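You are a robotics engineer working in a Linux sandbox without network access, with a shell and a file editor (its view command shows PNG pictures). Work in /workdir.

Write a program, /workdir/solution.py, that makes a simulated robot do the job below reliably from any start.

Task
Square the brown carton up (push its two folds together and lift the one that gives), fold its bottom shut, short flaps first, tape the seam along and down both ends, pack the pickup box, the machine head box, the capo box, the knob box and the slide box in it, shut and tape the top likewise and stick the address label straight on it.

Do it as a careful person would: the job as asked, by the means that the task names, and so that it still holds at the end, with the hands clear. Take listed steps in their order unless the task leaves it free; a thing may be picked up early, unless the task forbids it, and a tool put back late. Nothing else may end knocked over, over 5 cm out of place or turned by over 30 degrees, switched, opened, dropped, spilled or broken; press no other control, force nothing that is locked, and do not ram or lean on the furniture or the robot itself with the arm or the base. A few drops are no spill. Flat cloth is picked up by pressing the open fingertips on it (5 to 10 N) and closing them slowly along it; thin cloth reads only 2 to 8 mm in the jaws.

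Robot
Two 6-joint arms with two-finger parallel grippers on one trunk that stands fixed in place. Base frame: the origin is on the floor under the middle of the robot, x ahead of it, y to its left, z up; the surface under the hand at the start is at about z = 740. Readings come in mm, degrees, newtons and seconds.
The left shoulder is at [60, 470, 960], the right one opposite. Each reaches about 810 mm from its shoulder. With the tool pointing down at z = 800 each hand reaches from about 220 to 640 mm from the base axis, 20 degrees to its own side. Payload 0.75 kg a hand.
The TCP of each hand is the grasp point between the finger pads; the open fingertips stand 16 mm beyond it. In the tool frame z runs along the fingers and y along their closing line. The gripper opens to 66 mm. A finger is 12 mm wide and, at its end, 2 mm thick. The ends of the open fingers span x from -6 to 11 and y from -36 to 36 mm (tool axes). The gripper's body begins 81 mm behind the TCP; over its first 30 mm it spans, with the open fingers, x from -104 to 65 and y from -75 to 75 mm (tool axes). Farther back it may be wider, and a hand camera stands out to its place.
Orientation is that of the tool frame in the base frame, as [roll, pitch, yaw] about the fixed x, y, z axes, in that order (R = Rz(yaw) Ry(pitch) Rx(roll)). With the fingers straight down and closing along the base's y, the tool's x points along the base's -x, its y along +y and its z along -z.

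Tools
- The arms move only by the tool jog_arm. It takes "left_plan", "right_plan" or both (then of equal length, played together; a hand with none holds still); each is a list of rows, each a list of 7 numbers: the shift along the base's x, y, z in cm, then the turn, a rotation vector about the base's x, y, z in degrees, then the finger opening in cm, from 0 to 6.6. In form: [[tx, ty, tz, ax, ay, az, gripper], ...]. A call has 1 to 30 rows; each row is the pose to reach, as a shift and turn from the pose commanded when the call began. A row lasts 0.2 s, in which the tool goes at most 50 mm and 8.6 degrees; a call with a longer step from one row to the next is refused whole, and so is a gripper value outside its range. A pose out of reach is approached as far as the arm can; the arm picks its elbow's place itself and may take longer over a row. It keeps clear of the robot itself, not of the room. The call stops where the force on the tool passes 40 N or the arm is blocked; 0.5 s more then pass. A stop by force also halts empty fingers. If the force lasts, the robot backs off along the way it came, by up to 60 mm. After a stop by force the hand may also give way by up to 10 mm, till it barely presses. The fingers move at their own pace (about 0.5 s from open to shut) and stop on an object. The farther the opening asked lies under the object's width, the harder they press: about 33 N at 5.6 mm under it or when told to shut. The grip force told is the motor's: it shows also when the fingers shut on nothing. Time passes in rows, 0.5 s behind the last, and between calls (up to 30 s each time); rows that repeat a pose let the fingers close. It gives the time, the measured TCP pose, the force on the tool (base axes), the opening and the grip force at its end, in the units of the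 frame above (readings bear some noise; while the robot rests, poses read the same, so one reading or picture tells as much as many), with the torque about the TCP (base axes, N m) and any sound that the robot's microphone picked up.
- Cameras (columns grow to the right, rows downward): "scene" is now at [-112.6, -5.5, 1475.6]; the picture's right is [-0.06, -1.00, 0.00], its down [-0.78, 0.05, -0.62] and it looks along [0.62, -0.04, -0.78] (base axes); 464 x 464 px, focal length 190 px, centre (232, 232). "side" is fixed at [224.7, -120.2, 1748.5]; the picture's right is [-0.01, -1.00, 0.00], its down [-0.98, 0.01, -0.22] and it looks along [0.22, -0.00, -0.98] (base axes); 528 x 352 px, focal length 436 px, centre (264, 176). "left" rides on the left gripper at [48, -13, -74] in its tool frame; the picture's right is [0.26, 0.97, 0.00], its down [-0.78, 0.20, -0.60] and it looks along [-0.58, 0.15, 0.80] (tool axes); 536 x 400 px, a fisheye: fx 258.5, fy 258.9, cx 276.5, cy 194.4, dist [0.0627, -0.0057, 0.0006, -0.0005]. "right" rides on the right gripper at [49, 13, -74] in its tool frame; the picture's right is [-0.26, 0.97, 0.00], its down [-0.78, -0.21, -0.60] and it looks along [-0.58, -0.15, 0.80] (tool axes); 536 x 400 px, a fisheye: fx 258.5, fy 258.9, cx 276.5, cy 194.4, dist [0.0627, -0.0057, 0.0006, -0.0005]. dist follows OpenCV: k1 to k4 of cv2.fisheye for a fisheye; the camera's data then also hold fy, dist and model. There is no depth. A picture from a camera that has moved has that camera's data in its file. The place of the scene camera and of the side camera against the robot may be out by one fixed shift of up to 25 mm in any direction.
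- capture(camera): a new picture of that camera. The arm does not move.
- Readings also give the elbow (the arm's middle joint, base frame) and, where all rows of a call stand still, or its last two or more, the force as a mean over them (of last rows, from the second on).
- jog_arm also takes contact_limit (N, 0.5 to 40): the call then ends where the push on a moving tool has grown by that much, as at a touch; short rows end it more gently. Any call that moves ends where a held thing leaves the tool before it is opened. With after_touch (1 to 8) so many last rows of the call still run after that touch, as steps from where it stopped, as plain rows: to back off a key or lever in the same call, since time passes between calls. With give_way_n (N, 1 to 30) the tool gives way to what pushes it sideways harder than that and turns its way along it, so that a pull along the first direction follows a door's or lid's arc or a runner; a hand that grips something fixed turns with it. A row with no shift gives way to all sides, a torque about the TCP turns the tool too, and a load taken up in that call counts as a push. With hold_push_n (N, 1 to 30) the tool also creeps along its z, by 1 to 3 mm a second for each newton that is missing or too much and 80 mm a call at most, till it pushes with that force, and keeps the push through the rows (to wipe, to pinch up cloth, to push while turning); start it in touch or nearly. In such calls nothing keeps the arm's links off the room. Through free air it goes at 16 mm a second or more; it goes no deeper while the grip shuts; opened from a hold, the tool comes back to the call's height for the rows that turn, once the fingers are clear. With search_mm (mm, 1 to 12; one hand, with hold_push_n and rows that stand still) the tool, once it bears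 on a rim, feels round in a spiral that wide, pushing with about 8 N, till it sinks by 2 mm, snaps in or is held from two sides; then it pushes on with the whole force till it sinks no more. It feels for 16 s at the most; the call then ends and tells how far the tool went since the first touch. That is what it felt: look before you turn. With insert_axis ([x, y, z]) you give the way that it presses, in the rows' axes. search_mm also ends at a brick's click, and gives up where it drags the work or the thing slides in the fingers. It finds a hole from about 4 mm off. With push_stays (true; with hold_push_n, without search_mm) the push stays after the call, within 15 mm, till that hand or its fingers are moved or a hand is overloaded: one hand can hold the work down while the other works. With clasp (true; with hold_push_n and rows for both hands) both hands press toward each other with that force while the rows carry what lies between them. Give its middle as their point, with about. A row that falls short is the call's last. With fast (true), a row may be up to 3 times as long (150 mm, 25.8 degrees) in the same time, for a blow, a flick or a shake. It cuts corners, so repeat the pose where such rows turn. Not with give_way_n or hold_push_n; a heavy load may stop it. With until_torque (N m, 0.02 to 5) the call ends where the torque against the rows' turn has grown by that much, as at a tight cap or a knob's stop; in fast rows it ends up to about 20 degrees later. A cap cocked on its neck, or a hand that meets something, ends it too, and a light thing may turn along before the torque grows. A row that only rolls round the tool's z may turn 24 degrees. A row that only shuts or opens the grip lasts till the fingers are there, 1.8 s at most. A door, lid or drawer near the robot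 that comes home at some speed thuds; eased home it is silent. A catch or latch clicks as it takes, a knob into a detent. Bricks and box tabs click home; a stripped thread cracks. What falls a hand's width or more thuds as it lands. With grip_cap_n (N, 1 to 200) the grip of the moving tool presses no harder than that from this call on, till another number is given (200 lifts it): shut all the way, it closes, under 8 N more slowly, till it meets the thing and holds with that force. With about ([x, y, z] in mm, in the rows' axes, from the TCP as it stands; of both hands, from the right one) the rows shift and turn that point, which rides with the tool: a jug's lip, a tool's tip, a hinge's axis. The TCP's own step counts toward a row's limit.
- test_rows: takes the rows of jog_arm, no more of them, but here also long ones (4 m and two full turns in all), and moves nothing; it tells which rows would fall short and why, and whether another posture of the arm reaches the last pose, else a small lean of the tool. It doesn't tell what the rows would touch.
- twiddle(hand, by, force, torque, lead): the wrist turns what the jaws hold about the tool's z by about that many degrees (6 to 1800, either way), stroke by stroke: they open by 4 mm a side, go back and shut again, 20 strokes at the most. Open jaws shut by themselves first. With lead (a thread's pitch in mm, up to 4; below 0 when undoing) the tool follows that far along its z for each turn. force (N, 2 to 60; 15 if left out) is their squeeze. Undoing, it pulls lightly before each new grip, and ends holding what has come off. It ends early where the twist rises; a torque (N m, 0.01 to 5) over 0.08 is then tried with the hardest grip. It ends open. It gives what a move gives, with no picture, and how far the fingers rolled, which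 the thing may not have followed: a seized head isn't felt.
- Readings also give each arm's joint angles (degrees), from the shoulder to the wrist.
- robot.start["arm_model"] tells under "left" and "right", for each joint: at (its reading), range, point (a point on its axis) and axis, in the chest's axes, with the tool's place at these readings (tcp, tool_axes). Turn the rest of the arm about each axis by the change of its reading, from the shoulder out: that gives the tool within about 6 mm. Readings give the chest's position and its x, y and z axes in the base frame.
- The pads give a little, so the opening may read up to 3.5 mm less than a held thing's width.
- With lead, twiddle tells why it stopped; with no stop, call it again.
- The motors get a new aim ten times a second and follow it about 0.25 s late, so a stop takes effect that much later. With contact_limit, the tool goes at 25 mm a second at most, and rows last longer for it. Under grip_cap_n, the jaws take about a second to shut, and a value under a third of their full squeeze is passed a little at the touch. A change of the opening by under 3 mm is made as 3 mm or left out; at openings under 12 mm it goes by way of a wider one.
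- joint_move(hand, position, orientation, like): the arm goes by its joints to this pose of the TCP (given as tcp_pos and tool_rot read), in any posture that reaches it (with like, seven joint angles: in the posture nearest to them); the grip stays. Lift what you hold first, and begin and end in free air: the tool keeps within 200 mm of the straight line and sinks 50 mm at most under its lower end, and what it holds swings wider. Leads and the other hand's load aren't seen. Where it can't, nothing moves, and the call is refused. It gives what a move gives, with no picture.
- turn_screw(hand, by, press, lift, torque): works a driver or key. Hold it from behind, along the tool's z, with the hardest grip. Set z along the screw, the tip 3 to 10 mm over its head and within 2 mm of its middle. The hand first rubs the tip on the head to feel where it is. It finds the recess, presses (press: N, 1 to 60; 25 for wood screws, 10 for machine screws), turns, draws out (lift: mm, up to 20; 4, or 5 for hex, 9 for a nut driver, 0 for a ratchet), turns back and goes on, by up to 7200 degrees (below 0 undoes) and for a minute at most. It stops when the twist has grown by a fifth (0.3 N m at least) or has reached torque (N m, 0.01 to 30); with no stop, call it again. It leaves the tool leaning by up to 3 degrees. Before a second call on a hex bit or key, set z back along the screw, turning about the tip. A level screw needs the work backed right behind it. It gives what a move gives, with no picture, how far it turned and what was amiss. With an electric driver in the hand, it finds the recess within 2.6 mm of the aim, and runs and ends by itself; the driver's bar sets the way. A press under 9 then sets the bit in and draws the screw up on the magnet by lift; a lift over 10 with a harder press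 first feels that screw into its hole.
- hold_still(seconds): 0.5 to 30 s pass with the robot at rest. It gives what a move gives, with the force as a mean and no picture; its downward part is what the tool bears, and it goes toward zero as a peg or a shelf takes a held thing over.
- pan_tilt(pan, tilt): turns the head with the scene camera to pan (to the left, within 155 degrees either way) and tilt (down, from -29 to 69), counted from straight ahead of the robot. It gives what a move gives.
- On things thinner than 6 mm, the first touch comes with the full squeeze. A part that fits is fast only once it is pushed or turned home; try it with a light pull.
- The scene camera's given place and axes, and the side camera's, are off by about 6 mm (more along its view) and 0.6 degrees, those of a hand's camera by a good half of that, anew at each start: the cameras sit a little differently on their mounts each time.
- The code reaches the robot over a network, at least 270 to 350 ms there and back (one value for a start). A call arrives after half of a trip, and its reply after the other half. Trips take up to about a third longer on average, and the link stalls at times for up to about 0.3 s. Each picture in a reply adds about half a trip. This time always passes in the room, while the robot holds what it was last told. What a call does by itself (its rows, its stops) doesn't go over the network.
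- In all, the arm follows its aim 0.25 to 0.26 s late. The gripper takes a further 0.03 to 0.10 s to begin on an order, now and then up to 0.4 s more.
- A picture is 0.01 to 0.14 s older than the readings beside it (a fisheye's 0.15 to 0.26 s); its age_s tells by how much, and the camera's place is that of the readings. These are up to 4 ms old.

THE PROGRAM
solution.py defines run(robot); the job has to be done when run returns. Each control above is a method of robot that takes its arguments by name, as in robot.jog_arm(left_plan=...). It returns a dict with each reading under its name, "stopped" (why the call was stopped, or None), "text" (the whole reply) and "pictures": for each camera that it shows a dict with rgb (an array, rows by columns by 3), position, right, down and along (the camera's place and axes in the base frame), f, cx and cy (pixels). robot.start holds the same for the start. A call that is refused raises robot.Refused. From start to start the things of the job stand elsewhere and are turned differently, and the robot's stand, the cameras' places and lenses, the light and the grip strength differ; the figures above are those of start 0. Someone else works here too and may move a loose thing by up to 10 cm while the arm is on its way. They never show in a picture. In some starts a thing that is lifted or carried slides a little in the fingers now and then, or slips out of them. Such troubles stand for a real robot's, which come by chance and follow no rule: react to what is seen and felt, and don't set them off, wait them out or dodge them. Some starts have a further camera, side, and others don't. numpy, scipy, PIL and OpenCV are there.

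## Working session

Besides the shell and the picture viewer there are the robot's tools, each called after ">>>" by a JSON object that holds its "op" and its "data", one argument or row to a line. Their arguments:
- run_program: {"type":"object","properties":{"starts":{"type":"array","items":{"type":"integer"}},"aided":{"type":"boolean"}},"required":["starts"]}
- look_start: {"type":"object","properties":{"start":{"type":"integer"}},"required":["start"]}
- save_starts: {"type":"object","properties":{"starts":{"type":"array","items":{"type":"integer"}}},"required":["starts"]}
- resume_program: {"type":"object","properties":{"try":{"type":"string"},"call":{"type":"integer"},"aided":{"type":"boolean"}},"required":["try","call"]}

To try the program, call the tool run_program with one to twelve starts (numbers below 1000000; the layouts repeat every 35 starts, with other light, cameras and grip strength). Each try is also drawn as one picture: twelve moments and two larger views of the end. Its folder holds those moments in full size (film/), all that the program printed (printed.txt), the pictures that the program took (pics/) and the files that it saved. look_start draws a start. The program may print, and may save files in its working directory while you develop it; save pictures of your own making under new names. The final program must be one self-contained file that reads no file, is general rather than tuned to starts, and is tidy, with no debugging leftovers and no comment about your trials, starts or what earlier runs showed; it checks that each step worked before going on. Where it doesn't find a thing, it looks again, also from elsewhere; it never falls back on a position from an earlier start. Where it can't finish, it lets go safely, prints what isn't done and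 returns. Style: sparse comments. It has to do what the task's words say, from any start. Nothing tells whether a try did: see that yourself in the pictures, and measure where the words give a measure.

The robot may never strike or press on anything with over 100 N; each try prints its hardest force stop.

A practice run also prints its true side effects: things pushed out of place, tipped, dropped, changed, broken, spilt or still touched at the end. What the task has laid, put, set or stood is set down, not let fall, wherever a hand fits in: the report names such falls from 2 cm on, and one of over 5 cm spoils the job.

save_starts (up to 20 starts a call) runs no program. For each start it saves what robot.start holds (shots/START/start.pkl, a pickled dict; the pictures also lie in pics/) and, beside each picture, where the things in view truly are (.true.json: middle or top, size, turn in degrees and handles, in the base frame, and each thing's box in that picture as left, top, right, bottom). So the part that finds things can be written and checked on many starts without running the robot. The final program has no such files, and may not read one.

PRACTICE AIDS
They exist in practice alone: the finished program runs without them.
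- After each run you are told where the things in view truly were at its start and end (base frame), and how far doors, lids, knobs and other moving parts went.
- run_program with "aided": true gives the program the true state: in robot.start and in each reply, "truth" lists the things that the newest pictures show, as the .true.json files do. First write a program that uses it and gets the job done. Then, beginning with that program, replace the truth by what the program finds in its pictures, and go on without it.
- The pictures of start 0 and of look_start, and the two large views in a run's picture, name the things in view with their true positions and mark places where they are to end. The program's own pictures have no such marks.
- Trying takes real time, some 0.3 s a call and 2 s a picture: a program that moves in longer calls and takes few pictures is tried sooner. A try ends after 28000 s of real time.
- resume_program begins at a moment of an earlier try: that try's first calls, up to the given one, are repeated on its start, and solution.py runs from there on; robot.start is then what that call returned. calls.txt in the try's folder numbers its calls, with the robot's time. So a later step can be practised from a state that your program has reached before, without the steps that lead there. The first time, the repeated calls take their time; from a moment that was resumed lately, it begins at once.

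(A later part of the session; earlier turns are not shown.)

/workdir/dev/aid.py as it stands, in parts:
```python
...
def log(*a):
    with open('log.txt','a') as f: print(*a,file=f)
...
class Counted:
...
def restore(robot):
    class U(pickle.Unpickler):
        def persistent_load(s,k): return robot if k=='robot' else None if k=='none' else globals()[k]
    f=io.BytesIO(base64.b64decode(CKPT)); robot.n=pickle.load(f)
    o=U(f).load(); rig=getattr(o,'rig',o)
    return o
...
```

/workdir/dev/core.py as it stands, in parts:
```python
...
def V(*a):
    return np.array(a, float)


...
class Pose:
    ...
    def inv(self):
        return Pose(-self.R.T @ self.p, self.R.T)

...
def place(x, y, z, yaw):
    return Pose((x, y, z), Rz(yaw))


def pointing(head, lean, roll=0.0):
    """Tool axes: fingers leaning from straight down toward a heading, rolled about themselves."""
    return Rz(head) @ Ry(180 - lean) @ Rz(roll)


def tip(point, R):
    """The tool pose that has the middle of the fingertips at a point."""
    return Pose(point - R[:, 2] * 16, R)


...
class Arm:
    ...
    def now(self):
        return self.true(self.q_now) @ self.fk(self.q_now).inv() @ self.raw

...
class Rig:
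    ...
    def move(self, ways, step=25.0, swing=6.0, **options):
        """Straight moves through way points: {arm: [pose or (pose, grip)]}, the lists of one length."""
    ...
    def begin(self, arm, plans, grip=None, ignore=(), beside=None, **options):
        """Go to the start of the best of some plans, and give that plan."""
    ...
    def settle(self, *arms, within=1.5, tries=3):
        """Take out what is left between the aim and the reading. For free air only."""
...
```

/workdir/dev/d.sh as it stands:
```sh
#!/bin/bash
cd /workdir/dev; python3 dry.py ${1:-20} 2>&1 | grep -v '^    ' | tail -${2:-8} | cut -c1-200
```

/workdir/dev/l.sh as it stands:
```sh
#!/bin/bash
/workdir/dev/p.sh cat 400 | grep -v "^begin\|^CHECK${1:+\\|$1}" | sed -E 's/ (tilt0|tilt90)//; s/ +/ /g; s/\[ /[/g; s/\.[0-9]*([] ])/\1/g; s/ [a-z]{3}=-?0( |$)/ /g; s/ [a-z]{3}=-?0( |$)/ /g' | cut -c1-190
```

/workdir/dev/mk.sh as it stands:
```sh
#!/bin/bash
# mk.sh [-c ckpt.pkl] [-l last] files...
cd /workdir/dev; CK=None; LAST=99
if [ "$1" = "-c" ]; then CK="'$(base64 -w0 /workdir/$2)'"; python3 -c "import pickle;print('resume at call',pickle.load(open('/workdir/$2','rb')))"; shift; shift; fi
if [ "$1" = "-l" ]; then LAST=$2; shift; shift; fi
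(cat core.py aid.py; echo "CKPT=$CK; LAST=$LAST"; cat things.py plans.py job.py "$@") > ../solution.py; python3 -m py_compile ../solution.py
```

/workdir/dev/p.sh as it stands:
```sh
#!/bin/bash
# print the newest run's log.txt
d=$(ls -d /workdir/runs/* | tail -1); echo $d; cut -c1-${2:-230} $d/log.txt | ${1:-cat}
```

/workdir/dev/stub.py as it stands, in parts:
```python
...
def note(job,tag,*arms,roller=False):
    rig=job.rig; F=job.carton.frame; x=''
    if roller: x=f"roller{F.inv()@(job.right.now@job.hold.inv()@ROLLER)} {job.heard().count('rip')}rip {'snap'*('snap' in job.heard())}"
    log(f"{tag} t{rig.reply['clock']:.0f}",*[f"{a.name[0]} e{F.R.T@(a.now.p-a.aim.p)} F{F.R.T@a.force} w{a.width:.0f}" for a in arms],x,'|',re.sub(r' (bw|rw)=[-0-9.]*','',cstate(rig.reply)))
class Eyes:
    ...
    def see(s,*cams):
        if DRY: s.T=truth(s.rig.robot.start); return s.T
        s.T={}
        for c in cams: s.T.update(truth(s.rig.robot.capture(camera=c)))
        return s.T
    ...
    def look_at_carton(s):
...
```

```bash
cd /workdir/dev; sed -n 1,300p job.py
```

```text
# ---------------------------------------------------------------- the job

WORK, LYING = place(378, -182, 0, -52), place(452, -170, TABLE, -66)
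GUN_BALLS = np.array([(25, 7, 0, 62), (141, -50, 0, 30), (90, -30, 0, 35), (-130, -18, 0, 20)], float)
STACKS = (("machine head box", "capo box", "knob box"), ("pickup box", "slide box"))


class Job:
    def __init__(self, robot):
        self.rig = Rig(robot)
        self.left, self.right = self.rig.arms
        self.room, self.eyes = self.rig.room, Eyes(self.rig)
        self.hold, self.packed = None, {}

    @property
    def carton(self):
        return self.eyes.carton

    def steps(self):
        return [("find the things", self.survey), ("make room", self.make_room), ("square the carton up", self.square),
                ("stand it bottom up", self.upend), ("fold the bottom shut", self.fold_shut), ("tape the bottom", self.tape),
                ("turn it on its side", self.turn_on_side), ("stand it upright", self.upend), ("spread the flaps", self.spread),
                ("pack the boxes", self.pack), ("fold the top shut", self.fold_shut), ("tape the top", self.tape),
                ("stick the label on", self.label)]

    # -- small means

    def retry(self, action, times, failure):
        """Repeat an action till it tells that its aim is reached."""
        for attempt in range(times):
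            try:
                if action(attempt):
                    return
            except Mishap as mishap:
                print("trying again:", mishap)
                log('MISHAP', mishap)
                self.draw_back()
        raise Trouble(failure)

    def draw_back(self):
        for arm in self.rig.arms:
            for way in (EZ * 70 - arm.aim.R[:, 2] * 40, EZ * 70, -arm.aim.R[:, 2] * 60):
                if arm.aim.p[2] < 1020 and arm.follow(dense([arm.aim, arm.aim + way])):
                    with suppress(Mishap):
                        self.rig.move({arm: arm.aim + way}, step=12)
                    break

    def stand_back(self, *arms):
        for arm in arms or self.rig.arms:
            eye = V(340, 240, 1090) if arm is self.left else V(330, -560, 1130)
            if np.linalg.norm(self.eyes.eye(arm) - eye) > 60 or arm.grip < 66:
                self.eyes.aim(arm, WORK @ V(0, 0, 830), [eye, eye + V(-30, 30 * arm.side, 20)])

    def together(self, ways, **options):
        """Both hands through their legs at once, whatever the legs' lengths."""
        count = max(map(len, ways.values()))
        self.rig.move({arm: [way[min(k, len(way) - 1)] for k in range(count)] for arm, way in ways.items()}, **options)

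    def heard(self):
        return re.findall(r"rip|snap", " ".join(self.rig.sounds))

    def survey(self):
        self.eyes.survey()

    # -- the small boxes

    def outline(self, pose, size, ends=0.0, sides=0.0):
        """Points all over a box's top, with margins, as balls without size."""
        points = [(x * (size[0] / 2 + ends), y * (size[1] / 2 + sides), size[2] / 2 - 8)
                  for x in np.linspace(-1, 1, 5) for y in np.linspace(-1, 1, 4)]
        return np.column_stack([pose @ np.array(points), np.zeros(len(points))])

    def spots(self, name, centre, zones=()):
        """Free places for a box on the table, the nearest to a point first."""
        size = self.eyes.sizes[name]
        blocks = [block for other, block in self.room.items() if other not in ("table", "stand", name)]
        fingers = [(box, V(36, self.eyes.sizes[other][1] + 44, 80)) for other, box in self.eyes.boxes.items() if other != name]
        gaps, clear = gauge(blocks), gauge(blocks + fingers + list(zones))
        grid = [V(x, y, TABLE + size[2] / 2) for x in range(240, 620, 15) for y in range(-150, 500, 15)]
        for point in sorted(grid, key=lambda p: np.linalg.norm(p[:2] - centre)):
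            if clear(V(*point, size[1] / 2)[None])[0] > 0:
                for spot in (place(*point, yaw) for yaw in range(0, 360, 30)):
                    outline = self.outline(spot, size, 6, 6)
                    if (clear(outline).min() > 3 and gaps(self.outline(spot, size, -20, 20)).min() > 3
                            and self.eyes.bare(outline)):
                        yield spot

    def reachable(self, arm, tool, name, limit=28, ignore=(), height=85):
        return bool(arm.postures(tool)) and self.rig.rate(arm, [tool + EZ * height, tool], ("table", name, *ignore))[0] < limit

    def pickable(self, name, arm, box=None, limit=28, packing=False):
        """The holds by which an arm can take a box, those with room for the fingers first."""
        box, size = box or self.eyes.boxes[name], self.eyes.sizes[name]
        gaps = self.room.gauge(("table", name))
        rooms = [(gaps(finger_balls(box @ hold, min(66, size[1] + 24))).min(), hold) for hold in box_holds(size, packing)]
        for room, hold in sorted(rooms, key=lambda pair: pair[0] < 3):
            if room > -4 and self.reachable(arm, box @ hold, name, limit):
                yield hold

    def carry(self, name, arm, hold, goal, ignore=()):
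        """Take a box and set it down where goal() tells. False where it lies elsewhere than was thought."""
        size, box, rig = self.eyes.sizes[name], self.eyes.boxes[name], self.rig
        rig.begin(arm, [[[box @ hold + EZ * 85, box @ hold]]], min(66, size[1] + 24), ("table", name))
        rig.settle(arm)
        seen = self.eyes.look_at_box(name, arm)
        if seen is None or seen.gap(box)[0] > 25 or seen.gap(box)[1] > 20:
            return False
        rig.move({arm: seen @ hold + EZ * 32})
        rig.settle(arm)
        rig.move({arm: seen @ hold}, step=8)
        if DRY: globals()["HELD"] = size[1]
        width = rig.fingers(arm, 0)
        note(self, 'gripped ' + name, arm)
        if not size[1] - 7 < width < size[1] + 6:
            rig.fingers(arm, 66)
            raise Mishap(f"the {name} isn't gripped")
        del self.room[name]
        arm.load = 0.1
        arm.cargo = np.column_stack([hold.inv() @ (V(-1, 0, 1)[:, None] * EX * (size[0] - size[1]) / 2), [size[1] * 0.65] * 3])
        try:
            rig.move({arm: arm.aim + EZ * 85}, step=16, carrying=True)
            tool = goal() @ hold
            rig.begin(arm, [[[tool + EZ * (968 - tool.p[2] if ignore else 70), tool + EZ * 20]]], None,
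                      ("table", *ignore), carrying=True)
            rig.settle(arm)
            if arm.width < size[1] - 9:
                raise Mishap(f"the {name} slipped out")
            tool = goal(arm) @ self.eyes.box_in_hand(name, arm, hold)
            rig.move({arm: tool + EZ * 22}, step=12, carrying=True)
            rig.settle(arm)
            note(self, 'over', arm)
            rig.move({arm: tool - EZ * 2}, step=5, carrying=True)
            note(self, 'down', arm)
        finally:
            if arm.width < size[1] - 9 or arm.now.p[2] < TABLE + 110:
                arm.load, arm.cargo = 0.0, np.zeros((0, 4))
        self.eyes.put_box(name, arm.now @ hold.inv())
        rig.fingers(arm, min(66, size[1] + 16))
        rig.move({arm: arm.aim + EZ * (968 - arm.aim.p[2] if ignore else 70)}, step=15)
        return True

    def relocate(self, name, centre, zones=(), suits=None):
        """Move a box to a free place on the table with whichever arm can."""
        suits = suits or (lambda spot: any(self.pickable(name, self.left, spot, 16)))
        for arm in self.rig.arms:
            holds = list(islice(self.pickable(name, arm), 6))
            for spot in islice(self.spots(name, centre, zones), 400) if holds else ():
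                hold = next((hold for hold in holds if self.reachable(arm, spot @ hold, name, 22)), None)
                if hold and suits(spot):
                    log('relocate', name, arm.name, self.eyes.boxes[name].p, spot.p, spot.yaw)
                    self.stand_back(self.rig.other(arm))
                    self.carry(name, arm, hold, lambda *_: spot)
                    return True
        return False

    def rake(self, name):
        """Draw a box nearer that neither hand can take."""
        box, size, rig, ignore = self.eyes.boxes[name], self.eyes.sizes[name], self.rig, ("table", name)
        for hook, arm in product((True, False), rig.arms):
            plan = rig.choose(arm, rake_plans(arm, box, size, hook), ignore)[1]
            if plan:
                self.stand_back(rig.other(arm))
                rig.begin(arm, [plan], 66, ignore)
                seen = self.eyes.look_at_box(name, arm)
                if seen and seen.gap(box)[0] < 12:
                    near, down, pull, leave = rig.begin(arm, rake_plans(arm, seen, size, hook), 0, ignore)
                    rig.move({arm: near[1]})
                    rig.settle(arm)
                    rig.move({arm: down + pull + leave}, step=6)
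                    self.eyes.put_box(name, seen + (pull[0].p - down[0].p) * 0.7)
                return True
        return False

    def clear(self, zones):
        """Bring the boxes out of some zones and within the left hand's reach."""
        def step(_):
            self.eyes.look_at_boxes()
            gaps = gauge(zones)
            room = {name: gaps(self.outline(box, self.eyes.sizes[name])).min() for name, box in self.eyes.boxes.items()}
            far = [name for name in room if not any(self.pickable(name, self.left))]
            names = [name for name in sorted(room, key=room.get, reverse=True) if room[name] < 0 or name in far]
            log('in the way', names, [(n, self.eyes.boxes[n].p, round(self.eyes.boxes[n].yaw)) for n in far])
            return not (any(self.relocate(name, V(380, 260), zones) for name in names)
                        or any(self.relocate(name, V(300, 20)) for name in far)
                        or any(self.rake(name) for name in far))
        self.retry(step, 20, "the boxes are in the carton's way")

    # -- squaring up

    def flat_spot(self):
        """A place for the flat carton, near to where it is, at which both hands can open it."""
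        now, ignore = self.carton.frame, ("table", "carton", *BOXES)
        gaps = self.room.gauge(ignore + ("stand",))
        edge = np.array([(x, y, 5) for x in np.linspace(-LONG, LONG + 2 * WIDE, 9) for y in np.linspace(-133, 133, 7)])
        moved = lambda spot: np.linalg.norm(spot @ edge - now @ edge, axis=1).mean()
        spots = [now] + [place(x, y, TABLE, yaw) for x in range(370, 451, 20) for y in range(-250, 21, 15)
                         for yaw in (np.clip(now.yaw, -100, -76), -88, -76)]
        best = (np.inf, None)
        for spot in sorted(spots, key=moved):
            cost = moved(spot) / 12 + (0 if spot is now else 4)
            if cost < best[0] and gaps(np.column_stack([spot @ edge, np.zeros(len(edge))])).min() > (0 if spot is now else 14):
                for arm, plans in ((self.left, stop_plans(spot)), (self.right, prise_plans(spot, 44)),
                                   (self.left, crease_plans(spot)),
                                   (self.right, upend_plans(Carton(spot, skew=86), WORK + EZ * 922))):
                    if cost < best[0]:
                        cost += self.rig.choose(arm, plans, ignore)[0]
                best = min(best, (cost, spot), key=lambda b: b[0])
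        if best[1] is None:
            raise Trouble("there is no place to open the carton")
        log('flat spot', best[0], now.p, now.yaw, best[1].p, best[1].yaw)
        return best[1]

    def make_room(self):
        start, goal = self.carton.frame, self.flat_spot()
        zones = [(start.toward(goal, t) @ Pose((WIDE, 0, 0)), (440, 300, 200)) for t in np.linspace(0, 1, 5)]
        zones += [(goal @ Pose((-LONG - 30, 0, 0)), (70, 70, 200)), (WORK + EZ * TABLE, (330, 250, 200)),
                  (goal @ Pose((-LONG - 100, 0, 140)), (160, 110, 200))]
        self.clear(zones)

        def step(attempt):
            self.stand_back()
            now = self.eyes.look_at_carton().frame
            gap, twist = now.gap(goal)
            if gap < 12 + 3 * attempt and twist < 5 + attempt:
                return True
            self.drag(now, goal, twist > 4 + attempt)
        self.retry(step, 7, "the flat carton doesn't slide")

    def drag(self, start, goal, turning):
        rig, ignore = self.rig, ("table", "carton")
        goal = start.toward(goal, min(1, 35 / max(start.gap(goal)[1], 1)))
        plans = {self.left: drag_plans(self.left, start, goal, -70), self.right: drag_plans(self.right, start, goal, 190)}
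        if not turning or any(rig.choose(arm, plans[arm], ignore)[1] is None for arm in plans):
            middle = V(WIDE, 0, 0)
            goal = start + (goal @ middle - start @ middle)
            plans = {self.right: drag_plans(self.right, start, goal, WIDE)}
        legs = {arm: rig.begin(arm, plans[arm], 40, ignore) for arm in plans}
        for k, step in enumerate((20, 5, 8, 12)):
            rig.move({arm: legs[arm][k] for arm in legs}, step=step)
            note(self, f'drag{k}', *legs)
        self.eyes.expect(frame=goal)

    def square(self):
        def step(attempt):
            self.stand_back()
            skew = self.eyes.look_at_carton().skew
            if skew > 78:
                return True
            self.prise(attempt) if skew < 22 else self.crease()
        self.retry(step, 8, "the carton doesn't square up")

    def set_stop(self, plans, grip):
        """The left hand's stop and the right hand's start, both from a close look."""
        rig, ignore = self.rig, ("table", "carton")
        for first in (True, False):
            frame = self.carton.frame
            stop = rig.begin(self.left, stop_plans(frame), 0, ignore)
            legs = rig.begin(self.right, plans(frame), grip, ignore)
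            rig.settle(*rig.arms)
            if first and self.eyes.look_at_carton().frame.gap(frame)[0] < 1.5:
                break
        rig.move({self.left: stop[0][1], self.right: legs[0][1]}, step=12)
        rig.settle(*rig.arms)
        return stop, legs

    def prise(self, attempt):
        rig, left, right = self.rig, self.left, self.right
        stop, (_, touch, lift, swing, leave) = self.set_stop(lambda frame: prise_plans(frame, 44 + 4 * min(attempt, 3)), 66)
        rig.move({left: stop[1], right: touch}, step=4)
        note(self, 'touch', left, right)
        rig.move({right: lift}, step=4)
        note(self, 'lifted', left, right)
        if (right.now.p - right.aim.p) @ self.carton.frame.R[:, 0] < 30:
            self.together({left: stop[2], right: swing}, step=8)
            note(self, 'swung', left, right)
            self.carton.skew = 42.0
        else:
            leave = lift[::-1] + [touch[0] + EZ * 10]
        rig.move({right: leave}, step=10)
        rig.move({left: [stop[3][0], stop[0][0]], right: [right.aim + EZ * 15, right.aim + EZ * 60]}, step=12)

    def crease(self):
        rig, left, right = self.rig, self.left, self.right
        stop, (_, cradle, leave) = self.set_stop(lambda frame: cradle_plans(frame, self.carton.skew), 45)
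        rig.move({left: [stop[1][0], stop[2][0]]}, step=4)
        rig.move({right: cradle}, step=6)
        note(self, 'cradled', left, right)
        rig.move({left: [stop[3][0], stop[3][0] + EZ * 60]}, step=10)
        self.eyes.expect(skew=90)
        rig.begin(left, crease_plans(self.carton.frame), 0, ("carton",))
        rig.settle(left)
        tube = self.eyes.look_at_carton()
        if abs(tube.skew - 90) < 12:
            near, fold, back = rig.begin(left, crease_plans(tube.frame), 0, ("carton",))
            rig.move({left: near + fold}, step=8)
            note(self, 'creased', left, right)
            rig.move({left: back}, step=12)
            self.eyes.expect(skew=86, flaps=(50, 0, 0, 0))
```

```bash
cd /workdir/dev; sed -n 301,600p job.py; cat stub.py
```

```text
        rig.move({right: leave}, step=5)

    # -- turning it

    def upend(self):
        rig, arm = self.rig, self.right

        def step(_):
            carton = self.find_carton()
            if carton.standing:
                return True
            goal = WORK + EZ * (TABLE + HIGH + (CARD / 2 if carton.floored else FLAP - 1))
            back, (pinch,), carry, (down,), leave = rig.begin(arm, upend_plans(carton, goal), 34, ("carton",))
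            rig.settle(arm)
            rig.move({arm: pinch}, step=10)
            if not 0.5 < rig.fingers(arm, 0) < 7 and not DRY:
                rig.fingers(arm, 34)
                rig.move({arm: back})
                return False
            arm.load = 0.1
            rig.move({arm: carry}, step=10, swing=4)
            note(self, 'upended', arm)
            rig.move({arm: down - EZ * 2}, step=4)
            arm.load = 0.0
            rig.fingers(arm, 34)
            self.eyes.expect(frame=goal, standing=True)
            rig.move({arm: leave}, step=12)
        self.retry(step, 4, "the carton isn't stood on end")

    def clasp(self, start, end, quarter=0):
        rig = self.rig
        legs = {arm: rig.begin(arm, clasp_plans(arm, start, end, quarter), 0, ("carton",)) for arm in rig.arms}
        rig.move({arm: legs[arm][0][1] for arm in legs})
        rig.settle(*rig.arms)
        for k, size in ((1, 6), (2, 10), (3, 4)):
            rig.move({arm: legs[arm][k] for arm in legs}, step=size, swing=4)
            note(self, f'clasp{k}', *rig.arms)
        rig.move({arm: arm.now for arm in legs}, step=4)
        note(self, 'eased', *rig.arms)
        rig.move({arm: [pose + (arm.aim.p - legs[arm][3][0].p) for pose in legs[arm][4]] for arm in legs}, step=8)
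        note(self, 'let go', *rig.arms)

    def find_carton(self):
        """Look at the carton, and set it back if it has got away from where the hands can work on it."""
        for _ in range(3):
            self.stand_back()
            carton = self.eyes.look_at_carton()
            goal = WORK + EZ * carton.frame.p[2] if carton.standing else LYING
            gap, twist = carton.frame.gap(goal)
            if gap < 30 and twist < 9 or not (carton.standing or carton.floored):
                break
            middle = EZ * (-45 if carton.standing else WIDE)
            self.clasp(carton.frame + middle, goal + middle)
            self.eyes.expect(frame=goal)
        return carton

    def turn_on_side(self):
        def step(_):
            carton = self.find_carton()
            if not carton.standing:
                return True
            self.clasp(carton.frame - EZ * 64, LYING @ Pose((0, HIGH / 2 - 64, WIDE + 2)), 90)
            self.eyes.expect(frame=LYING, standing=False, flaps=(0, 0, 0, 0), floored=True)
        self.retry(step, 4, "the carton isn't turned over")

    # -- flaps

    def spread(self):
        rig = self.rig

        def step(_):
            carton = self.find_carton()
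            if carton.flaps[2:].max() < -14:
                return True
            legs = {arm: rig.begin(arm, spread_plans(arm, carton.frame), 0, ("carton",)) for arm in rig.arms}
            rig.settle(*rig.arms)
            for k in range(3):
                rig.move({arm: legs[arm][k] for arm in legs}, step=8)
                note(self, f'spread{k}', *rig.arms)
            self.eyes.expect(flaps=(0, 0, -28, -28))
        self.retry(step, 4, "the flaps don't stay open")

    def fold_shut(self):
        def step(_):
            carton = self.find_carton()
            if carton.flaps[2:].min() > 40:
                return True
            if carton.flaps[2] < 30:
                self.fold_short_and_near()
            self.fold_far()
        self.retry(step, 4, "the flaps don't stay folded")

    def fold_short_and_near(self):
        rig, left, right, carton = self.rig, self.left, self.right, self.carton
        first = rig.begin(left, short_flap_plans(carton.frame), 66, ("carton",))
        second = rig.begin(right, wedge_plans(carton.frame), 66, ("carton",))
        rig.settle(left, right)
        if carton.flaps[0] > 25:
            rig.move({left: [first[1][1] + EZ * 50] + first[1][2:]}, step=8)
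            rig.move({right: second[0][1:] + second[1]}, step=8)
        else:
            rig.move({left: first[0][1:] + first[1], right: second[0][1:] + second[1]}, step=8)
        note(self, 'short flaps', left, right)
        rig.move({right: second[2]}, step=5)
        note(self, 'wedge', left, right)
        rig.move({left: first[2]}, step=12)
        self.eyes.expect(flaps=(90, 90, *carton.flaps[2:]))
        rig.begin(left, near_flap_plans(carton.frame, carton.flaps[2]), 66, ("carton",))
        carton = self.eyes.look_at_carton()
        if carton.flaps[:2].min() < 72:
            raise Mishap("a short flap has sprung up")

    def fold_far(self):
        rig, left, right = self.rig, self.left, self.right
        near, fold, leave = rig.begin(left, near_flap_plans(self.carton.frame, self.carton.flaps[2]), 66, ("carton",))
        rig.move({left: near[1:] + fold}, step=8)
        note(self, 'near flap', left, right)
        rig.move({right: right.aim + V(0, 0, max(0, self.carton.frame.p[2] + 112 - right.aim.p[2]))}, step=12)
        self.eyes.expect(flaps=(90, 90, 90, self.carton.flaps[3]))
        carton = self.eyes.look_at_carton()
        near, fold, back = rig.begin(right, far_flap_plans(carton.frame, carton.flaps[3]), 0, ("carton",))
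        rig.move({right: near[1:] + fold}, step=6)
        note(self, 'far flap', left, right)
        rig.move({right: back}, step=12)
        rig.move({left: leave}, step=8)
        self.eyes.expect(flaps=(90, 90, 50, 50))

    # -- taping

    def fetch_gun(self):
        rig, arm = self.rig, self.right

        def step(_):
            gun = self.eyes.gun
            near, grip, lift = rig.begin(arm, gun_plans(gun), 55, ("gun", "table"))
            rig.settle(arm)
            if self.eyes.look_at_gun().gap(gun)[0] > 20:
                return False
            near, grip, lift = rig.begin(arm, gun_plans(self.eyes.gun), 55, ("gun", "table"))
            rig.move({arm: near[1]})
            rig.settle(arm)
            rig.move({arm: grip}, step=10)
            if not 15 < rig.fingers(arm, 0) < 45 and not DRY:
                rig.fingers(arm, 55)
                raise Mishap("the tape gun isn't gripped")
            note(self, 'gun gripped', arm)
            del self.room["gun"], self.room["gun handle"]
            self.hold, arm.load = self.eyes.gun.inv() @ arm.now, 0.5
            rig.move({arm: lift}, step=10)
            arm.cargo = np.column_stack([self.hold.inv() @ GUN_BALLS[:, :3], GUN_BALLS[:, 3]])
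            return True
        self.retry(step, 5, "the tape gun isn't picked up")

    def return_gun(self):
        rig, arm = self.rig, self.right
        tool = self.eyes.gun_home @ self.hold
        rig.begin(arm, [[[tool + EZ * 120, tool]]], None, ("table",))
        rig.move({arm: tool + EZ * 25})
        rig.settle(arm)
        rig.move({arm: tool - EZ * 3}, step=4)
        arm.load, arm.cargo, self.hold = 0.0, np.zeros((0, 4)), None
        rig.fingers(arm, 55)
        rig.move({arm: tool + EZ * 100})
        self.eyes.put_gun(self.eyes.gun_home)

    def tape(self):
        self.fetch_gun()
        self.retry(self.run_tape, 3, "the tape doesn't stick")
        self.return_gun()

    def run_tape(self, _):
        rig, left, right, eyes = self.rig, self.left, self.right, self.eyes
        way = lambda: tape_plans(self.carton.frame, self.hold)
        rig.begin(right, way(), None, ("carton",))
        self.hold = eyes.gun_in_hand(right, self.hold)
        eyes.look_at_carton()
        near, press, leave = rig.begin(left, span_plans(self.carton.frame), 66, ("carton",))
        rig.settle(left)
        rig.move({left: near[1:] + press}, step=8)
        note(self, 'span', left)
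        eyes.expect(flaps=(90, 90, 90, 90))
        if eyes.look_at_carton().flaps[2:].min() < 75:
            raise Mishap("the long flaps aren't pressed down")
        near, start, first, second, off = way()[0]
        rig.move({right: near[:2]}, step=15)
        rig.settle(right)
        rig.sounds.clear()
        for harder in (0, 10, 20):
            rig.move({right: near[2:] + [pose - self.carton.frame.R[:, 0] * harder for pose in start]}, step=4)
            note(self, 'tape', right, roller=True)
            if "rip" in self.heard() or DRY:
                break
        for pose in [first[0] - self.carton.frame.R[:, 0] * harder] + first[1:]: rig.move({right: pose}, step=5, swing=2.5); note(self, 'tape', right, roller=True)
        rig.move({left: leave}, step=8)
        ahead = np.vstack([right.balls(q) for q in right.follow(dense([right.aim] + second + off))[::3]])
        rig.begin(left, steady_plans(self.carton.frame), 0, ("carton",), ahead)
        eyes.look_at_carton()
        _, press, leave = rig.begin(left, steady_plans(self.carton.frame), 0, ("carton",), ahead)
        rig.move({left: press}, step=6)
        note(self, 'steady', left)
        second, off = way()[0][3:]
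        for pose in second: rig.move({right: pose}, step=5, swing=2.5); note(self, 'tape', right, roller=True)
        for pose in off: rig.move({right: pose}, step=8); note(self, 'off', right, roller=True)
        rig.move({left: leave}, step=10)
        self.stand_back(left)
        return DRY or "snap" in self.heard()

    # -- packing

    def pack(self):
        for name in BOXES:
            self.retry(lambda _: self.pack_box(name), 8, f"the {name} isn't packed")

    def pack_box(self, name):
        eyes, arm = self.eyes, self.right
        eyes.look_at_boxes()
        size, side = eyes.sizes[name], int(name in STACKS[1])
        floor = sum(eyes.sizes[other][2] for other in STACKS[side] if other in self.packed)

        def goal(watcher=None, hold=None):
            if watcher:
                eyes.look_at_carton()
            return self.carton.frame @ place((2 * side - 1) * (40 + min(16, size[0] / 2 - 18)), 0,
                                             6 - HIGH + floor + size[2] / 2, end + 180 * (1 - side))

        for hold in self.pickable(name, arm, packing=True):
            end = 0 if hold.p[0] < 0 else 180
            if self.reachable(arm, goal() @ hold, name, ignore=("carton",), height=180):
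                self.stand_back(self.left)
                if self.carry(name, arm, hold, goal, ("carton",)):
                    self.packed[name] = eyes.boxes.pop(name)
                    del self.room[name]
                    return True
                return False
        # The left hand brings it, or else a box that is in the way, to where the right hand can take it.
        centre = V(295, 5)
        others = sorted(set(eyes.boxes) - {name}, key=lambda other: np.linalg.norm(eyes.boxes[other].p[:2] - centre))
        hand_over = lambda limit: self.relocate(
            name, centre, suits=lambda spot: spot.p[1] < 90 and any(self.pickable(name, arm, spot, limit, True)))
        if not (hand_over(12) or any(self.relocate(other, V(380, 300)) for other in others
                                     if np.linalg.norm(eyes.boxes[other].p[:2] - centre) < 140) or hand_over(24)):
            raise Trouble(f"the {name} is out of reach")

    # -- the label

    def label(self):
        rig, left, right, eyes = self.rig, self.left, self.right, self.eyes
        self.find_carton()
        spot = lambda: self.carton.frame @ Pose((0, -WIDE / 2, CARD / 2))
        cost = lambda hold: (rig.choose(left, [peel_plan(eyes.label, hold)], ("feeder",))[0]
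                             + rig.choose(left, [lay_plan(spot(), hold)], ("carton",))[0] + hold.gap(label_holds()[0])[0])
        hold = min(label_holds(), key=cost)
        near, pinch, peel = rig.begin(left, [peel_plan(eyes.label, hold)], 30, ("feeder",))
        rig.move({left: near[1]}, step=10)
        rig.settle(left)
        rig.move({left: pinch}, step=8)
        rig.fingers(left, 0)
        rig.move({left: peel}, step=6)
        near, lay, leave = rig.begin(left, [lay_plan(spot(), hold)], None, ("carton",))
        rig.move({left: near[1]})
        rig.settle(left)
        rig.move({left: lay}, step=6)
        note(self, 'laid', left)
        near, dabs, _ = rig.begin(right, dab_plans(spot(), (46, 30, 14, 0)), 0, ("carton",))
        rig.move({right: near[1]})
        rig.settle(right)
        rig.move({right: dabs}, step=7)
        rig.fingers(left, 14)
        rig.move({left: leave}, step=5)
        rig.move({right: right.aim + EZ * 25})
        self.stand_back(left)
        near, dabs, leave = rig.begin(right, dab_plans(spot(), (-7, -17, -28, -39, -50, 7, 22, 38, 52)), 0, ("carton",))
        rig.move({right: near[1:] + dabs + leave}, step=7)
        self.stand_back()
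        note(self, 'label', left)
from contextlib import suppress
from itertools import islice, product
def note(job,tag,*arms,roller=False):
    rig=job.rig; F=job.carton.frame; x=''
    if roller: x=f"roller{F.inv()@(job.right.now@job.hold.inv()@ROLLER)} {job.heard().count('rip')}rip {'snap'*('snap' in job.heard())}"
    log(f"{tag} t{rig.reply['clock']:.0f}",*[f"{a.name[0]} e{F.R.T@(a.now.p-a.aim.p)} F{F.R.T@a.force} w{a.width:.0f}" for a in arms],x,'|',re.sub(r' (bw|rw)=[-0-9.]*','',cstate(rig.reply)))
class Eyes:
    def __init__(s,rig): s.rig=rig; s.room=rig.room; s.boxes={}; s.sizes=dict(BOXES); s.T={}
    def see(s,*cams):
        if DRY: s.T=truth(s.rig.robot.start); return s.T
        s.T={}
        for c in cams: s.T.update(truth(s.rig.robot.capture(camera=c)))
        return s.T
    def eye(s,arm): return arm.aim@CAMT[arm.name].p
    def aim(s,arm,target,eyes):
        sight=Pose(CAMT[arm.name].p,axes(V(-0.3,0.08*arm.side,0.95),x=EX))
        s.rig.begin(arm,[[[Pose(e,axes(target-e,x=-EZ)@Rz(r))@sight.inv()]] for e in eyes for r in (0,30,-30,60,-60,90,-90,135,-135,180)],66)
    def survey(s):
        cal20(s.rig); T=s.see('scene','side'); s.room['back']=(Pose((850,-125,850)),(260,470,220))
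        s.look_at_boxes(True); t=T['address label']; s.label=place(*t['centre'],t['yaw']+90); s.room['feeder']=(s.label@Pose((14,0,-37)),(142,120,76))
        t=T['brown carton inside']; s.carton=Carton(place(*t['top'][:2],TABLE,t['yaw'])@Pose((0,44,0)),skew=2); s.expect()
        s.gun_home=place(584,-495,769,7); s.put_gun(s.gun_home)
    def put_gun(s,g): s.gun=g; s.room['gun']=(g@Pose((25,7,0)),(108,108,58)); s.room['gun handle']=(g@Pose((0,-25,0)),(306,44,32))
    def look_at_gun(s):
        t=s.see('right').get('red tape gun')
        if t and not DRY: s.put_gun(place(*t['centre'],t['yaw']))
        return s.gun
    def gun_in_hand(s,arm,hold):
        if DRY: return Pose(hold.p,hold.R@Ry(0))
        g=s.see('right')['red tape gun']; T=arm.now.inv(); a,b=T@V(*g['centre']),T@V(*g['handles'][0])
        d=a-b; d[1]=0; x=unit(d); Rm=np.stack([x,-EY,np.cross(x,-EY)],1); h=Pose(b+x*93.5-EY*18.4,Rm).inv(); log('hold',h.p,h.gap(hold)); return h
    def put_box(s,n,p): p=place(*p.p[:2],TABLE+s.sizes[n][2]/2,p.yaw); s.boxes[n]=p; s.room[n]=(p,s.sizes[n])
    def look_at_boxes(s,first=False):
        if DRY and not first: return
        T=s.see('side')
        for n in BOXES if first else s.boxes:
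            if n in T: s.put_box(n,place(*T[n]['centre'],T[n]['yaw']))
    def look_at_box(s,n,arm):
        t=s.see(arm.name).get(n)
        if t and not DRY: old=s.boxes[n].yaw; s.put_box(n,place(*t['centre'],old+wrap(t['yaw']-old,180)))
        return s.boxes[n]
    def box_in_hand(s,n,arm,hold): return hold
    def bare(s,b): return b[:,0].min()>262 and b[:,0].max()<680 and not np.any((b[:,1]>380)&(b[:,0]>420)) and b[:,1].max()<560
    def expect(s,**k):
        for a,v in k.items(): setattr(s.carton,a,np.array(v,float) if a=='flaps' else v)
        s.room['carton']=s.carton.block()
    def look_at_carton(s):
        c=s.carton
        if not DRY:
            T=s.see('scene','side'); t=T.get('brown carton inside'); g=lambda n,d: T.get('brown carton '+n,{}).get('now',d)
            skew=g('left wall',g('right wall',180-g('back wall',180-c.skew))); fl=('left','right','front','back')
            if t:
                yaw=t['yaw']; z=t['top'][2]; st=z>900 or z<760; G=place(*t['top'][:2],TABLE,yaw)
                if st: fr=G@Pose((82*cosd(skew),0,182 if z>900 else 102.7))
                else: fr=G@Pose((0,-44 if c.floored else 44,0))
            else:
                st=c.standing; t=T.get('brown carton back wall'); f=T.get('brown carton')
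                if f and not st: yaw=f['yaw']; fr=place(*f['centre'][:2],TABLE,yaw)
                elif not st:
                    yaw=c.frame.yaw+wrap(heading(t['axis'])-90-c.frame.yaw,180); fr=place(*t['centre'][:2],TABLE,yaw)@Pose((-164*cosd(skew)*(t['centre'][2]>800),0,0))
                else: log('NO TRUTH',list(T)); fr=c.frame; yaw=fr.yaw
            if c.floored and st: fl=('left','right','back','front')
            c=s.carton=Carton(fr,st,skew,[g(f"{n} {'top' if c.floored else 'bottom'} flap",a) for n,a in zip(fl,c.flaps)],c.floored)
            log('  look',fr.p,round(yaw),st,skew,c.flaps)
        s.expect(); return c
FIRST=0
def run(robot):
    robot=Counted(robot)
    job=restore(robot) if CKPT else Job(robot)
    steps=job.steps()
    for k in range(FIRST if FIRST else getattr(job,'next',0),min(len(steps),LAST+1)):
        log('=====',k,steps[k][0],'t',job.rig.reply['clock'],'call',robot.n); steps[k][1]()
        job.next=k+1; checkpoint(str(k+1),job,robot)
```

```bash
cd /workdir/dev; cat aid.py; ./l.sh
```

```text
import pickle
np.set_printoptions(precision=1,suppress=True,linewidth=200)
def truth(r): return {t['name']:t for t in r.get('truth',[])}
def cstate(r):
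    T=truth(r); s=''
    c=T.get('brown carton')
    if c: s+=f"C{[int(x) for x in c['centre']]} yaw{c['yaw']:.0f} tilt{c['tilt']} "
    for n,t in sorted(T.items()):
        if 'now' in t and 'carton' in n: s+=''.join(w[0] for w in n.split()[2:])+f"={t['now']:g} "
    return s
def log(*a):
    with open('log.txt','a') as f: print(*a,file=f)
def show(rig,tag,*arms):
    log(f"{tag} t{rig.reply['clock']:.0f}",*[f"{a.name[0]}{a.now.p} e{a.now.p-a.aim.p} F{a.force} w{a.width}" for a in arms],'|',cstate(rig.reply), *[l for l in rig.reply['text'].split('\n') if 'sound' in l or 'heard' in l])
def snap(rig,*cams):
    for c in cams: r=rig.robot.capture(camera=c)
    return r
def goto(rig,goals,grip=None):
    for a,p in goals.items():
        q=a.ik(p,a.q)
        if q is None: raise Trouble(f'{a.name} no ik {p.p}')
        rig.travel(a,q,grip)
CAMT={'left':Pose(V(48,-13,-74),axes(V(-0.58,0.15,0.80),x=V(0.26,0.97,0))),'right':Pose(V(49,13,-74),axes(V(-0.58,-0.15,0.80),x=V(-0.26,0.97,0)))}
def look(h,target,along,dist,up):
    return Pose(target-unit(along)*dist,axes(along,y=np.asarray(up,float)))@CAMT[h].inv()
import io, base64
class Counted:
    def __init__(s,robot,n=0): s._r=robot; s.n=n; s.start=robot.start; s.Refused=robot.Refused
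    def __getattr__(s,k):
        f=getattr(s._r,k)
        def g(**kw):
            s.n+=1
            return f(**kw)
        return g
def checkpoint(name,obj,robot):
    class P(pickle.Pickler):
        def persistent_id(s,o):
            if o is robot: return 'robot'
            if isinstance(o,type) and globals().get(o.__name__) is o and o.__module__==Pose.__module__: return o.__name__
            if isinstance(o,np.ndarray) and o.dtype==np.uint8 and o.size>50000: return 'none'
    with open(f'ck_{name}.pkl','wb') as f:
        pickle.dump(robot.n,f); P(f).dump(obj)
    log('CHECKPOINT',name,robot.n)
def restore(robot):
    class U(pickle.Unpickler):
        def persistent_load(s,k): return robot if k=='robot' else None if k=='none' else globals()[k]
    f=io.BytesIO(base64.b64decode(CKPT)); robot.n=pickle.load(f)
    o=U(f).load(); rig=getattr(o,'rig',o)
    return o
def cal20(rig):
    L,R=rig.arms
    L.offset,L.shift=V(0.31,0.33,-0.47,-1.32,-0.31,-1.17),V(-3.56,-1.61,-0.31)
    R.offset,R.shift=V(0.95,-0.05,0.29,-3.31,1.71,2.29),V(6.71,3.86,0.81)
def view(arm,target,along,dist,zmin=800,avoid=()):
    """feasible pose whose camera sits at target-along*dist and looks roughly at target"""
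    best=None
    for extra in (0,40,80,120,160,220):
      for roll in range(-180,180,20):
        for ax in (0,15,30,-15):
          for ay in (0,20,-20):
            P=look(arm.name,target,along,dist+extra,EZ if abs(unit(along)[2])<0.95 else EX)
            C=P@CAMT[arm.name]; C=C@Pose((0,0,0),Rz(roll)@Rx(-ax)@Ry(ay)); P=C@CAMT[arm.name].inv()
            pts=P@np.array([[0,36,16],[0,-36,16],[65,0,-62],[-104,0,-100],[-104,0,-150],[0,75,-81],[0,-75,-81],[0,0,-200.]])
            if pts[:,2].min()<zmin: continue
            q=arm.ik(P,arm.q)
            if q is None or np.any(q<Q_LOW+5) or np.any(q>Q_HIGH-5): continue
            if any(clearance(arm.balls(q),b)<10 for b in avoid): continue
            cost=extra*0.5+abs(roll)*0.2+abs(ax)+abs(ay)+np.abs(q-arm.q).max()*0.1
            if best is None or cost<best[0]: best=(cost,P)
      if best: return best[1]
    raise Trouble('no view')
def start_for(arm,poses):
    ok=[q for q in arm.postures(poses[0]) if arm.follow(dense(poses),q) is not None]
    return min(ok,key=lambda q:np.abs(q-arm.q).max(),default=None)
DRY=False
def why(rig,arm,poses,ignore=()):
    poses=dense(poses)
    if not arm.postures(poses[0]): print('no posture; wrist dist',np.linalg.norm(poses[0].p-poses[0].R[:,2]*HAND-arm.shoulder))
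    for first in arm.postures(poses[0]):
        path=arm.follow(poses,first)
        if path is None: print('cannot follow from',first); continue
        Q=np.array(path); gaps={}
        for n in rig.room:
            if n in ignore: continue
            g=gauge([rig.room[n]]); gaps[n]=round(min(g(arm.balls(q)).min() for q in path))
        o=rig.other(arm); gaps['arm']=round(min(clearance(arm.balls(q),o.balls(o.q)) for q in path))
        print(Q[0],Q[-1],'slack',round(min((Q-Q_LOW).min(),(Q_HIGH-Q).min())),'jerk',round(np.abs(np.diff(Q,axis=0)).max(initial=0)),{k:g for k,g in gaps.items() if g<25})
/workdir/runs/066_start20
===== 6 turn it on its side t 642 call 291
 look [380 -180 922 ] -52 True 87 [90 90 90 90]
clasp1 t659 l e[-5 -3 -2] F[-21 3 5] w0 r e[16 3 2] F[16 3 -3] w0 | C[318, -235, 872] yaw-50 bbf=90 fbf=90 lbf=90 lw=87 rbf=90 rtf=1 
clasp2 t666 l e[-5 -1 -9] F[-19 1 1] w0 r e[15 -6 -2] F[8 -7 0 ] w0 | C[452, -171, 915] yaw-66 tilt179 bbf=90 fbf=90 lbf=89 lw=87 rbf=89 rtf=1 
clasp3 t667 l e[-3 0 -2 ] F[-18 2 5] w0 r e[17 -5 0] F[14 -2 6] w0 | C[456, -173, 905] yaw-66 tilt180 bbf=90 fbf=90 lbf=89 lw=87 rbf=89 rtf=1 
eased t669 l e[0 -1 -1] F[-7 -0 2] w0 r e[2 0 1] F[1 1 -1] w0 | C[457, -174, 905] yaw-66 tilt180 bbf=90 fbf=90 lbf=89 lw=87 rbf=89 rtf=1 
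let go t672 l e[-1 -4 -3] F[5 -0 -2] w0 r e[-0 1 2] F[-0 0 -2] w0 | C[457, -174, 905] yaw-66 tilt180 fbf=90 lbf=89 lw=87 rbf=89 rtf=1 
 look [456 -173 740 ] -66 False 87 [0 1 0 0 ]
===== 7 stand it upright t 680 call 308
 look [456 -173 740 ] -66 False 87 [0 1 0 0 ]
upended t701 r e[-3 0 -0] F[0 1 0] w2 | C[442, -125, 800] yaw-52 tilt92 fbf=90 ftf=-2 lw=87 rbf=89 rtf=1 
 look [377 -177 842] -52 True 87 [0 1 0 0]
===== 8 spread the flaps t 710 call 323
 look [377 -177 842] -52 True 87 [0 1 0 0]
spread0 t725 l e[1 -3 5] F[0 -0 4] w0 r e[2 -1 -0] F[0 1 2] w0 | C[439, -124, 793] yaw-52 fbf=90 lbf=89 lw=87 rtf=1 
spread1 t729 l e[11 8 30] F[-5 5 16] w0 r e[0 -0 3] F[-1 -9 6] w0 | C[357, -52, 792] yaw-8 btf=-14 ftf=-5 ltf=-11 lw=87 rbf=89 rtf=-32 
spread2 t733 l e[-1 -0 1] F[6 -1 -1] w0 r e[1 -0 -0] F[0 5 -0] w0 | C[373, -58, 792] yaw-15 btf=-1 ftf=-1 ltf=-1 lw=87 rbf=89 rtf=-13 
 look [355 -137 842] -15 True 87 [-1 -13 -1 -1]
MISHAP the left arm can't work at [262 -34 838]
 look [355 -137 842] -15 True 87 [-1 -13 -1 -1]
MISHAP the left arm can't work at [262 -34 838]
 look [355 -137 842] -15 True 87 [-1 -13 -1 -1]
MISHAP the left arm can't work at [262 -34 838]
```

```bash
cd /workdir; ls runs/066_start20 runs/066_start20/film runs/066_start20/pics | head -60; sed -n 1,200p runs/066_start20/calls.txt | tail -28 | cut -c1-150; ls dev/old
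```

```text
runs/066_start20:
calls.txt
ck_7.pkl
ck_8.pkl
film
film.png
log.txt
pics
printed.txt
solution.py

runs/066_start20/film:
00_481s.png
01_507s.png
02_565s.png
03_596s.png
04_628s.png
05_677s.png
06_681s.png
07_711s.png
08_712s.png
09_740s.png
10_742s.png
11_743s.png

runs/066_start20/pics:
338_scene.json
338_scene.png
339_side.json
339_side.png
354_scene.json
354_scene.png
355_side.json
355_side.png
356_scene.json
356_scene.png
357_side.json
357_side.png
369_scene.json
369_scene.png
370_side.json
370_side.png
371_scene.json
371_scene.png
372_side.json
372_side.png
383_scene.json
383_scene.png
384_side.json
384_side.png
385_scene.json
385_scene.png
386_side.json
386_side.png
387_scene.json
387_scene.png
388_side.json
388_side.png
173 371.6 s capture
174 372.1 s capture
175 372.5 s capture
176 379.5 s jog_arm
177 382.1 s jog_arm
178 383.1 s jog_arm
179 385.3 s jog_arm
180 386.5 s jog_arm
181 393.3 s jog_arm
182 395.5 s jog_arm
183 396.9 s jog_arm
184 398.1 s jog_arm
185 400.3 s jog_arm
186 404.5 s jog_arm
187 404.8 s capture
188 405.2 s capture
189 405.6 s capture
190 406.1 s capture
191 409.4 s jog_arm
192 412.8 s jog_arm
193 414.0 s jog_arm
194 415.1 s jog_arm
195 416.1 s jog_arm
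196 420.9 s jog_arm
197 426.7 s jog_arm
198 430.1 s jog_arm
199 432.8 s jog_arm
200 438.4 s jog_arm
an1.py
an2.py
an3.py
an4.py
an5.py
an6.py
an7.py
an8.py
e1.py
e10.py
e11.py
e12.py
e13.py
e14.py
e15.py
e16.py
e17.py
e18.py
e19.py
e2.py
e20.py
e21.py
e22.py
e23.py
e24.py
e25.py
e26.py
e27.py
e28.py
e29.py
e3.py
e30.py
e31.py
e32.py
e33.py
e34.py
e35.py
e36.py
e37.py
e38.py
e4.py
e5.py
e6.py
e7.py
e8.py
e9.py
g1.py
g2.py
g3.py
```

View /workdir/runs/066_start20/film.png

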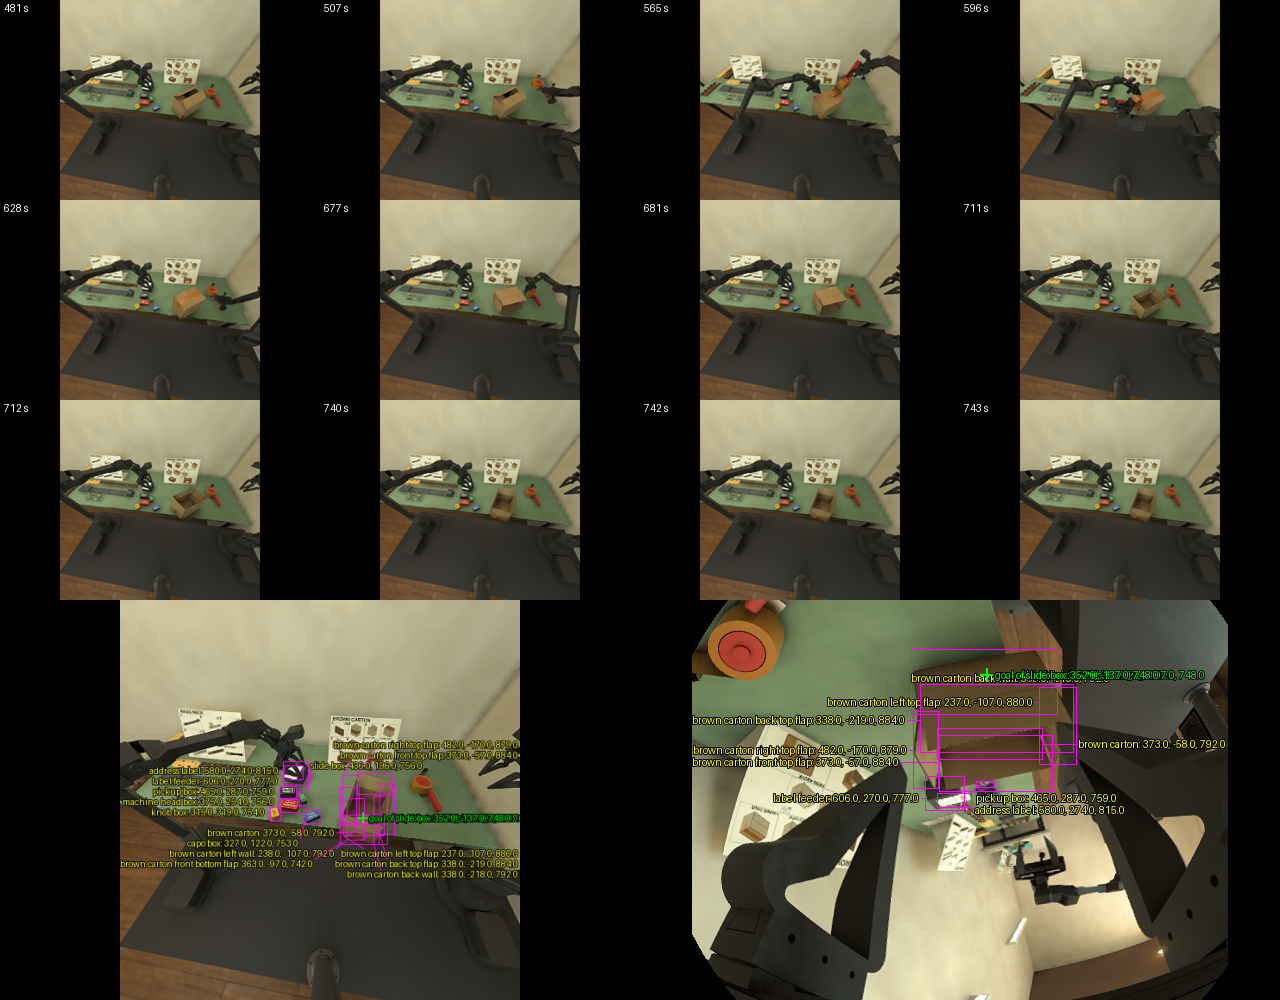

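```bash
cd /workdir/dev; cat > t4.py <<'E'
def run(robot):
    robot=Counted(robot); job=restore(robot); rig=job.rig; arm=job.right
    for x,y,g,roll,lean in ((56,0,52,0,0),(56,5,52,0,0),(56,-9,52,0,0),(-56,0,66,180,0),(-56,8,52,180,0),(56,14,52,0,0)):
        F=job.eyes.look_at_carton().frame
        at=lambda z: F@place(0,0,0,roll)@tip(V(abs(x)-16,y,z),pointing(0,lean,180))
        try: rig.begin(arm,[[[at(110),at(-78)]]],g,('carton',))
        except Mishap as e: log(e); continue
        rig.settle(arm); log('try',x,y,g,F.inv()@arm.now.p)
        for z in (0,-25,-50,-78):
            rig.move({arm:at(z)},step=8); note(job,f'z{z}',arm)
        job.eyes.see('side','left')
        rig.move({arm:at(110)},step=12)
E
./mk.sh -c runs/066_start20/ck_8.pkl stub.py t4.py; ./d.sh
```

```text
resume at call 323
dry ok, clock 808
```

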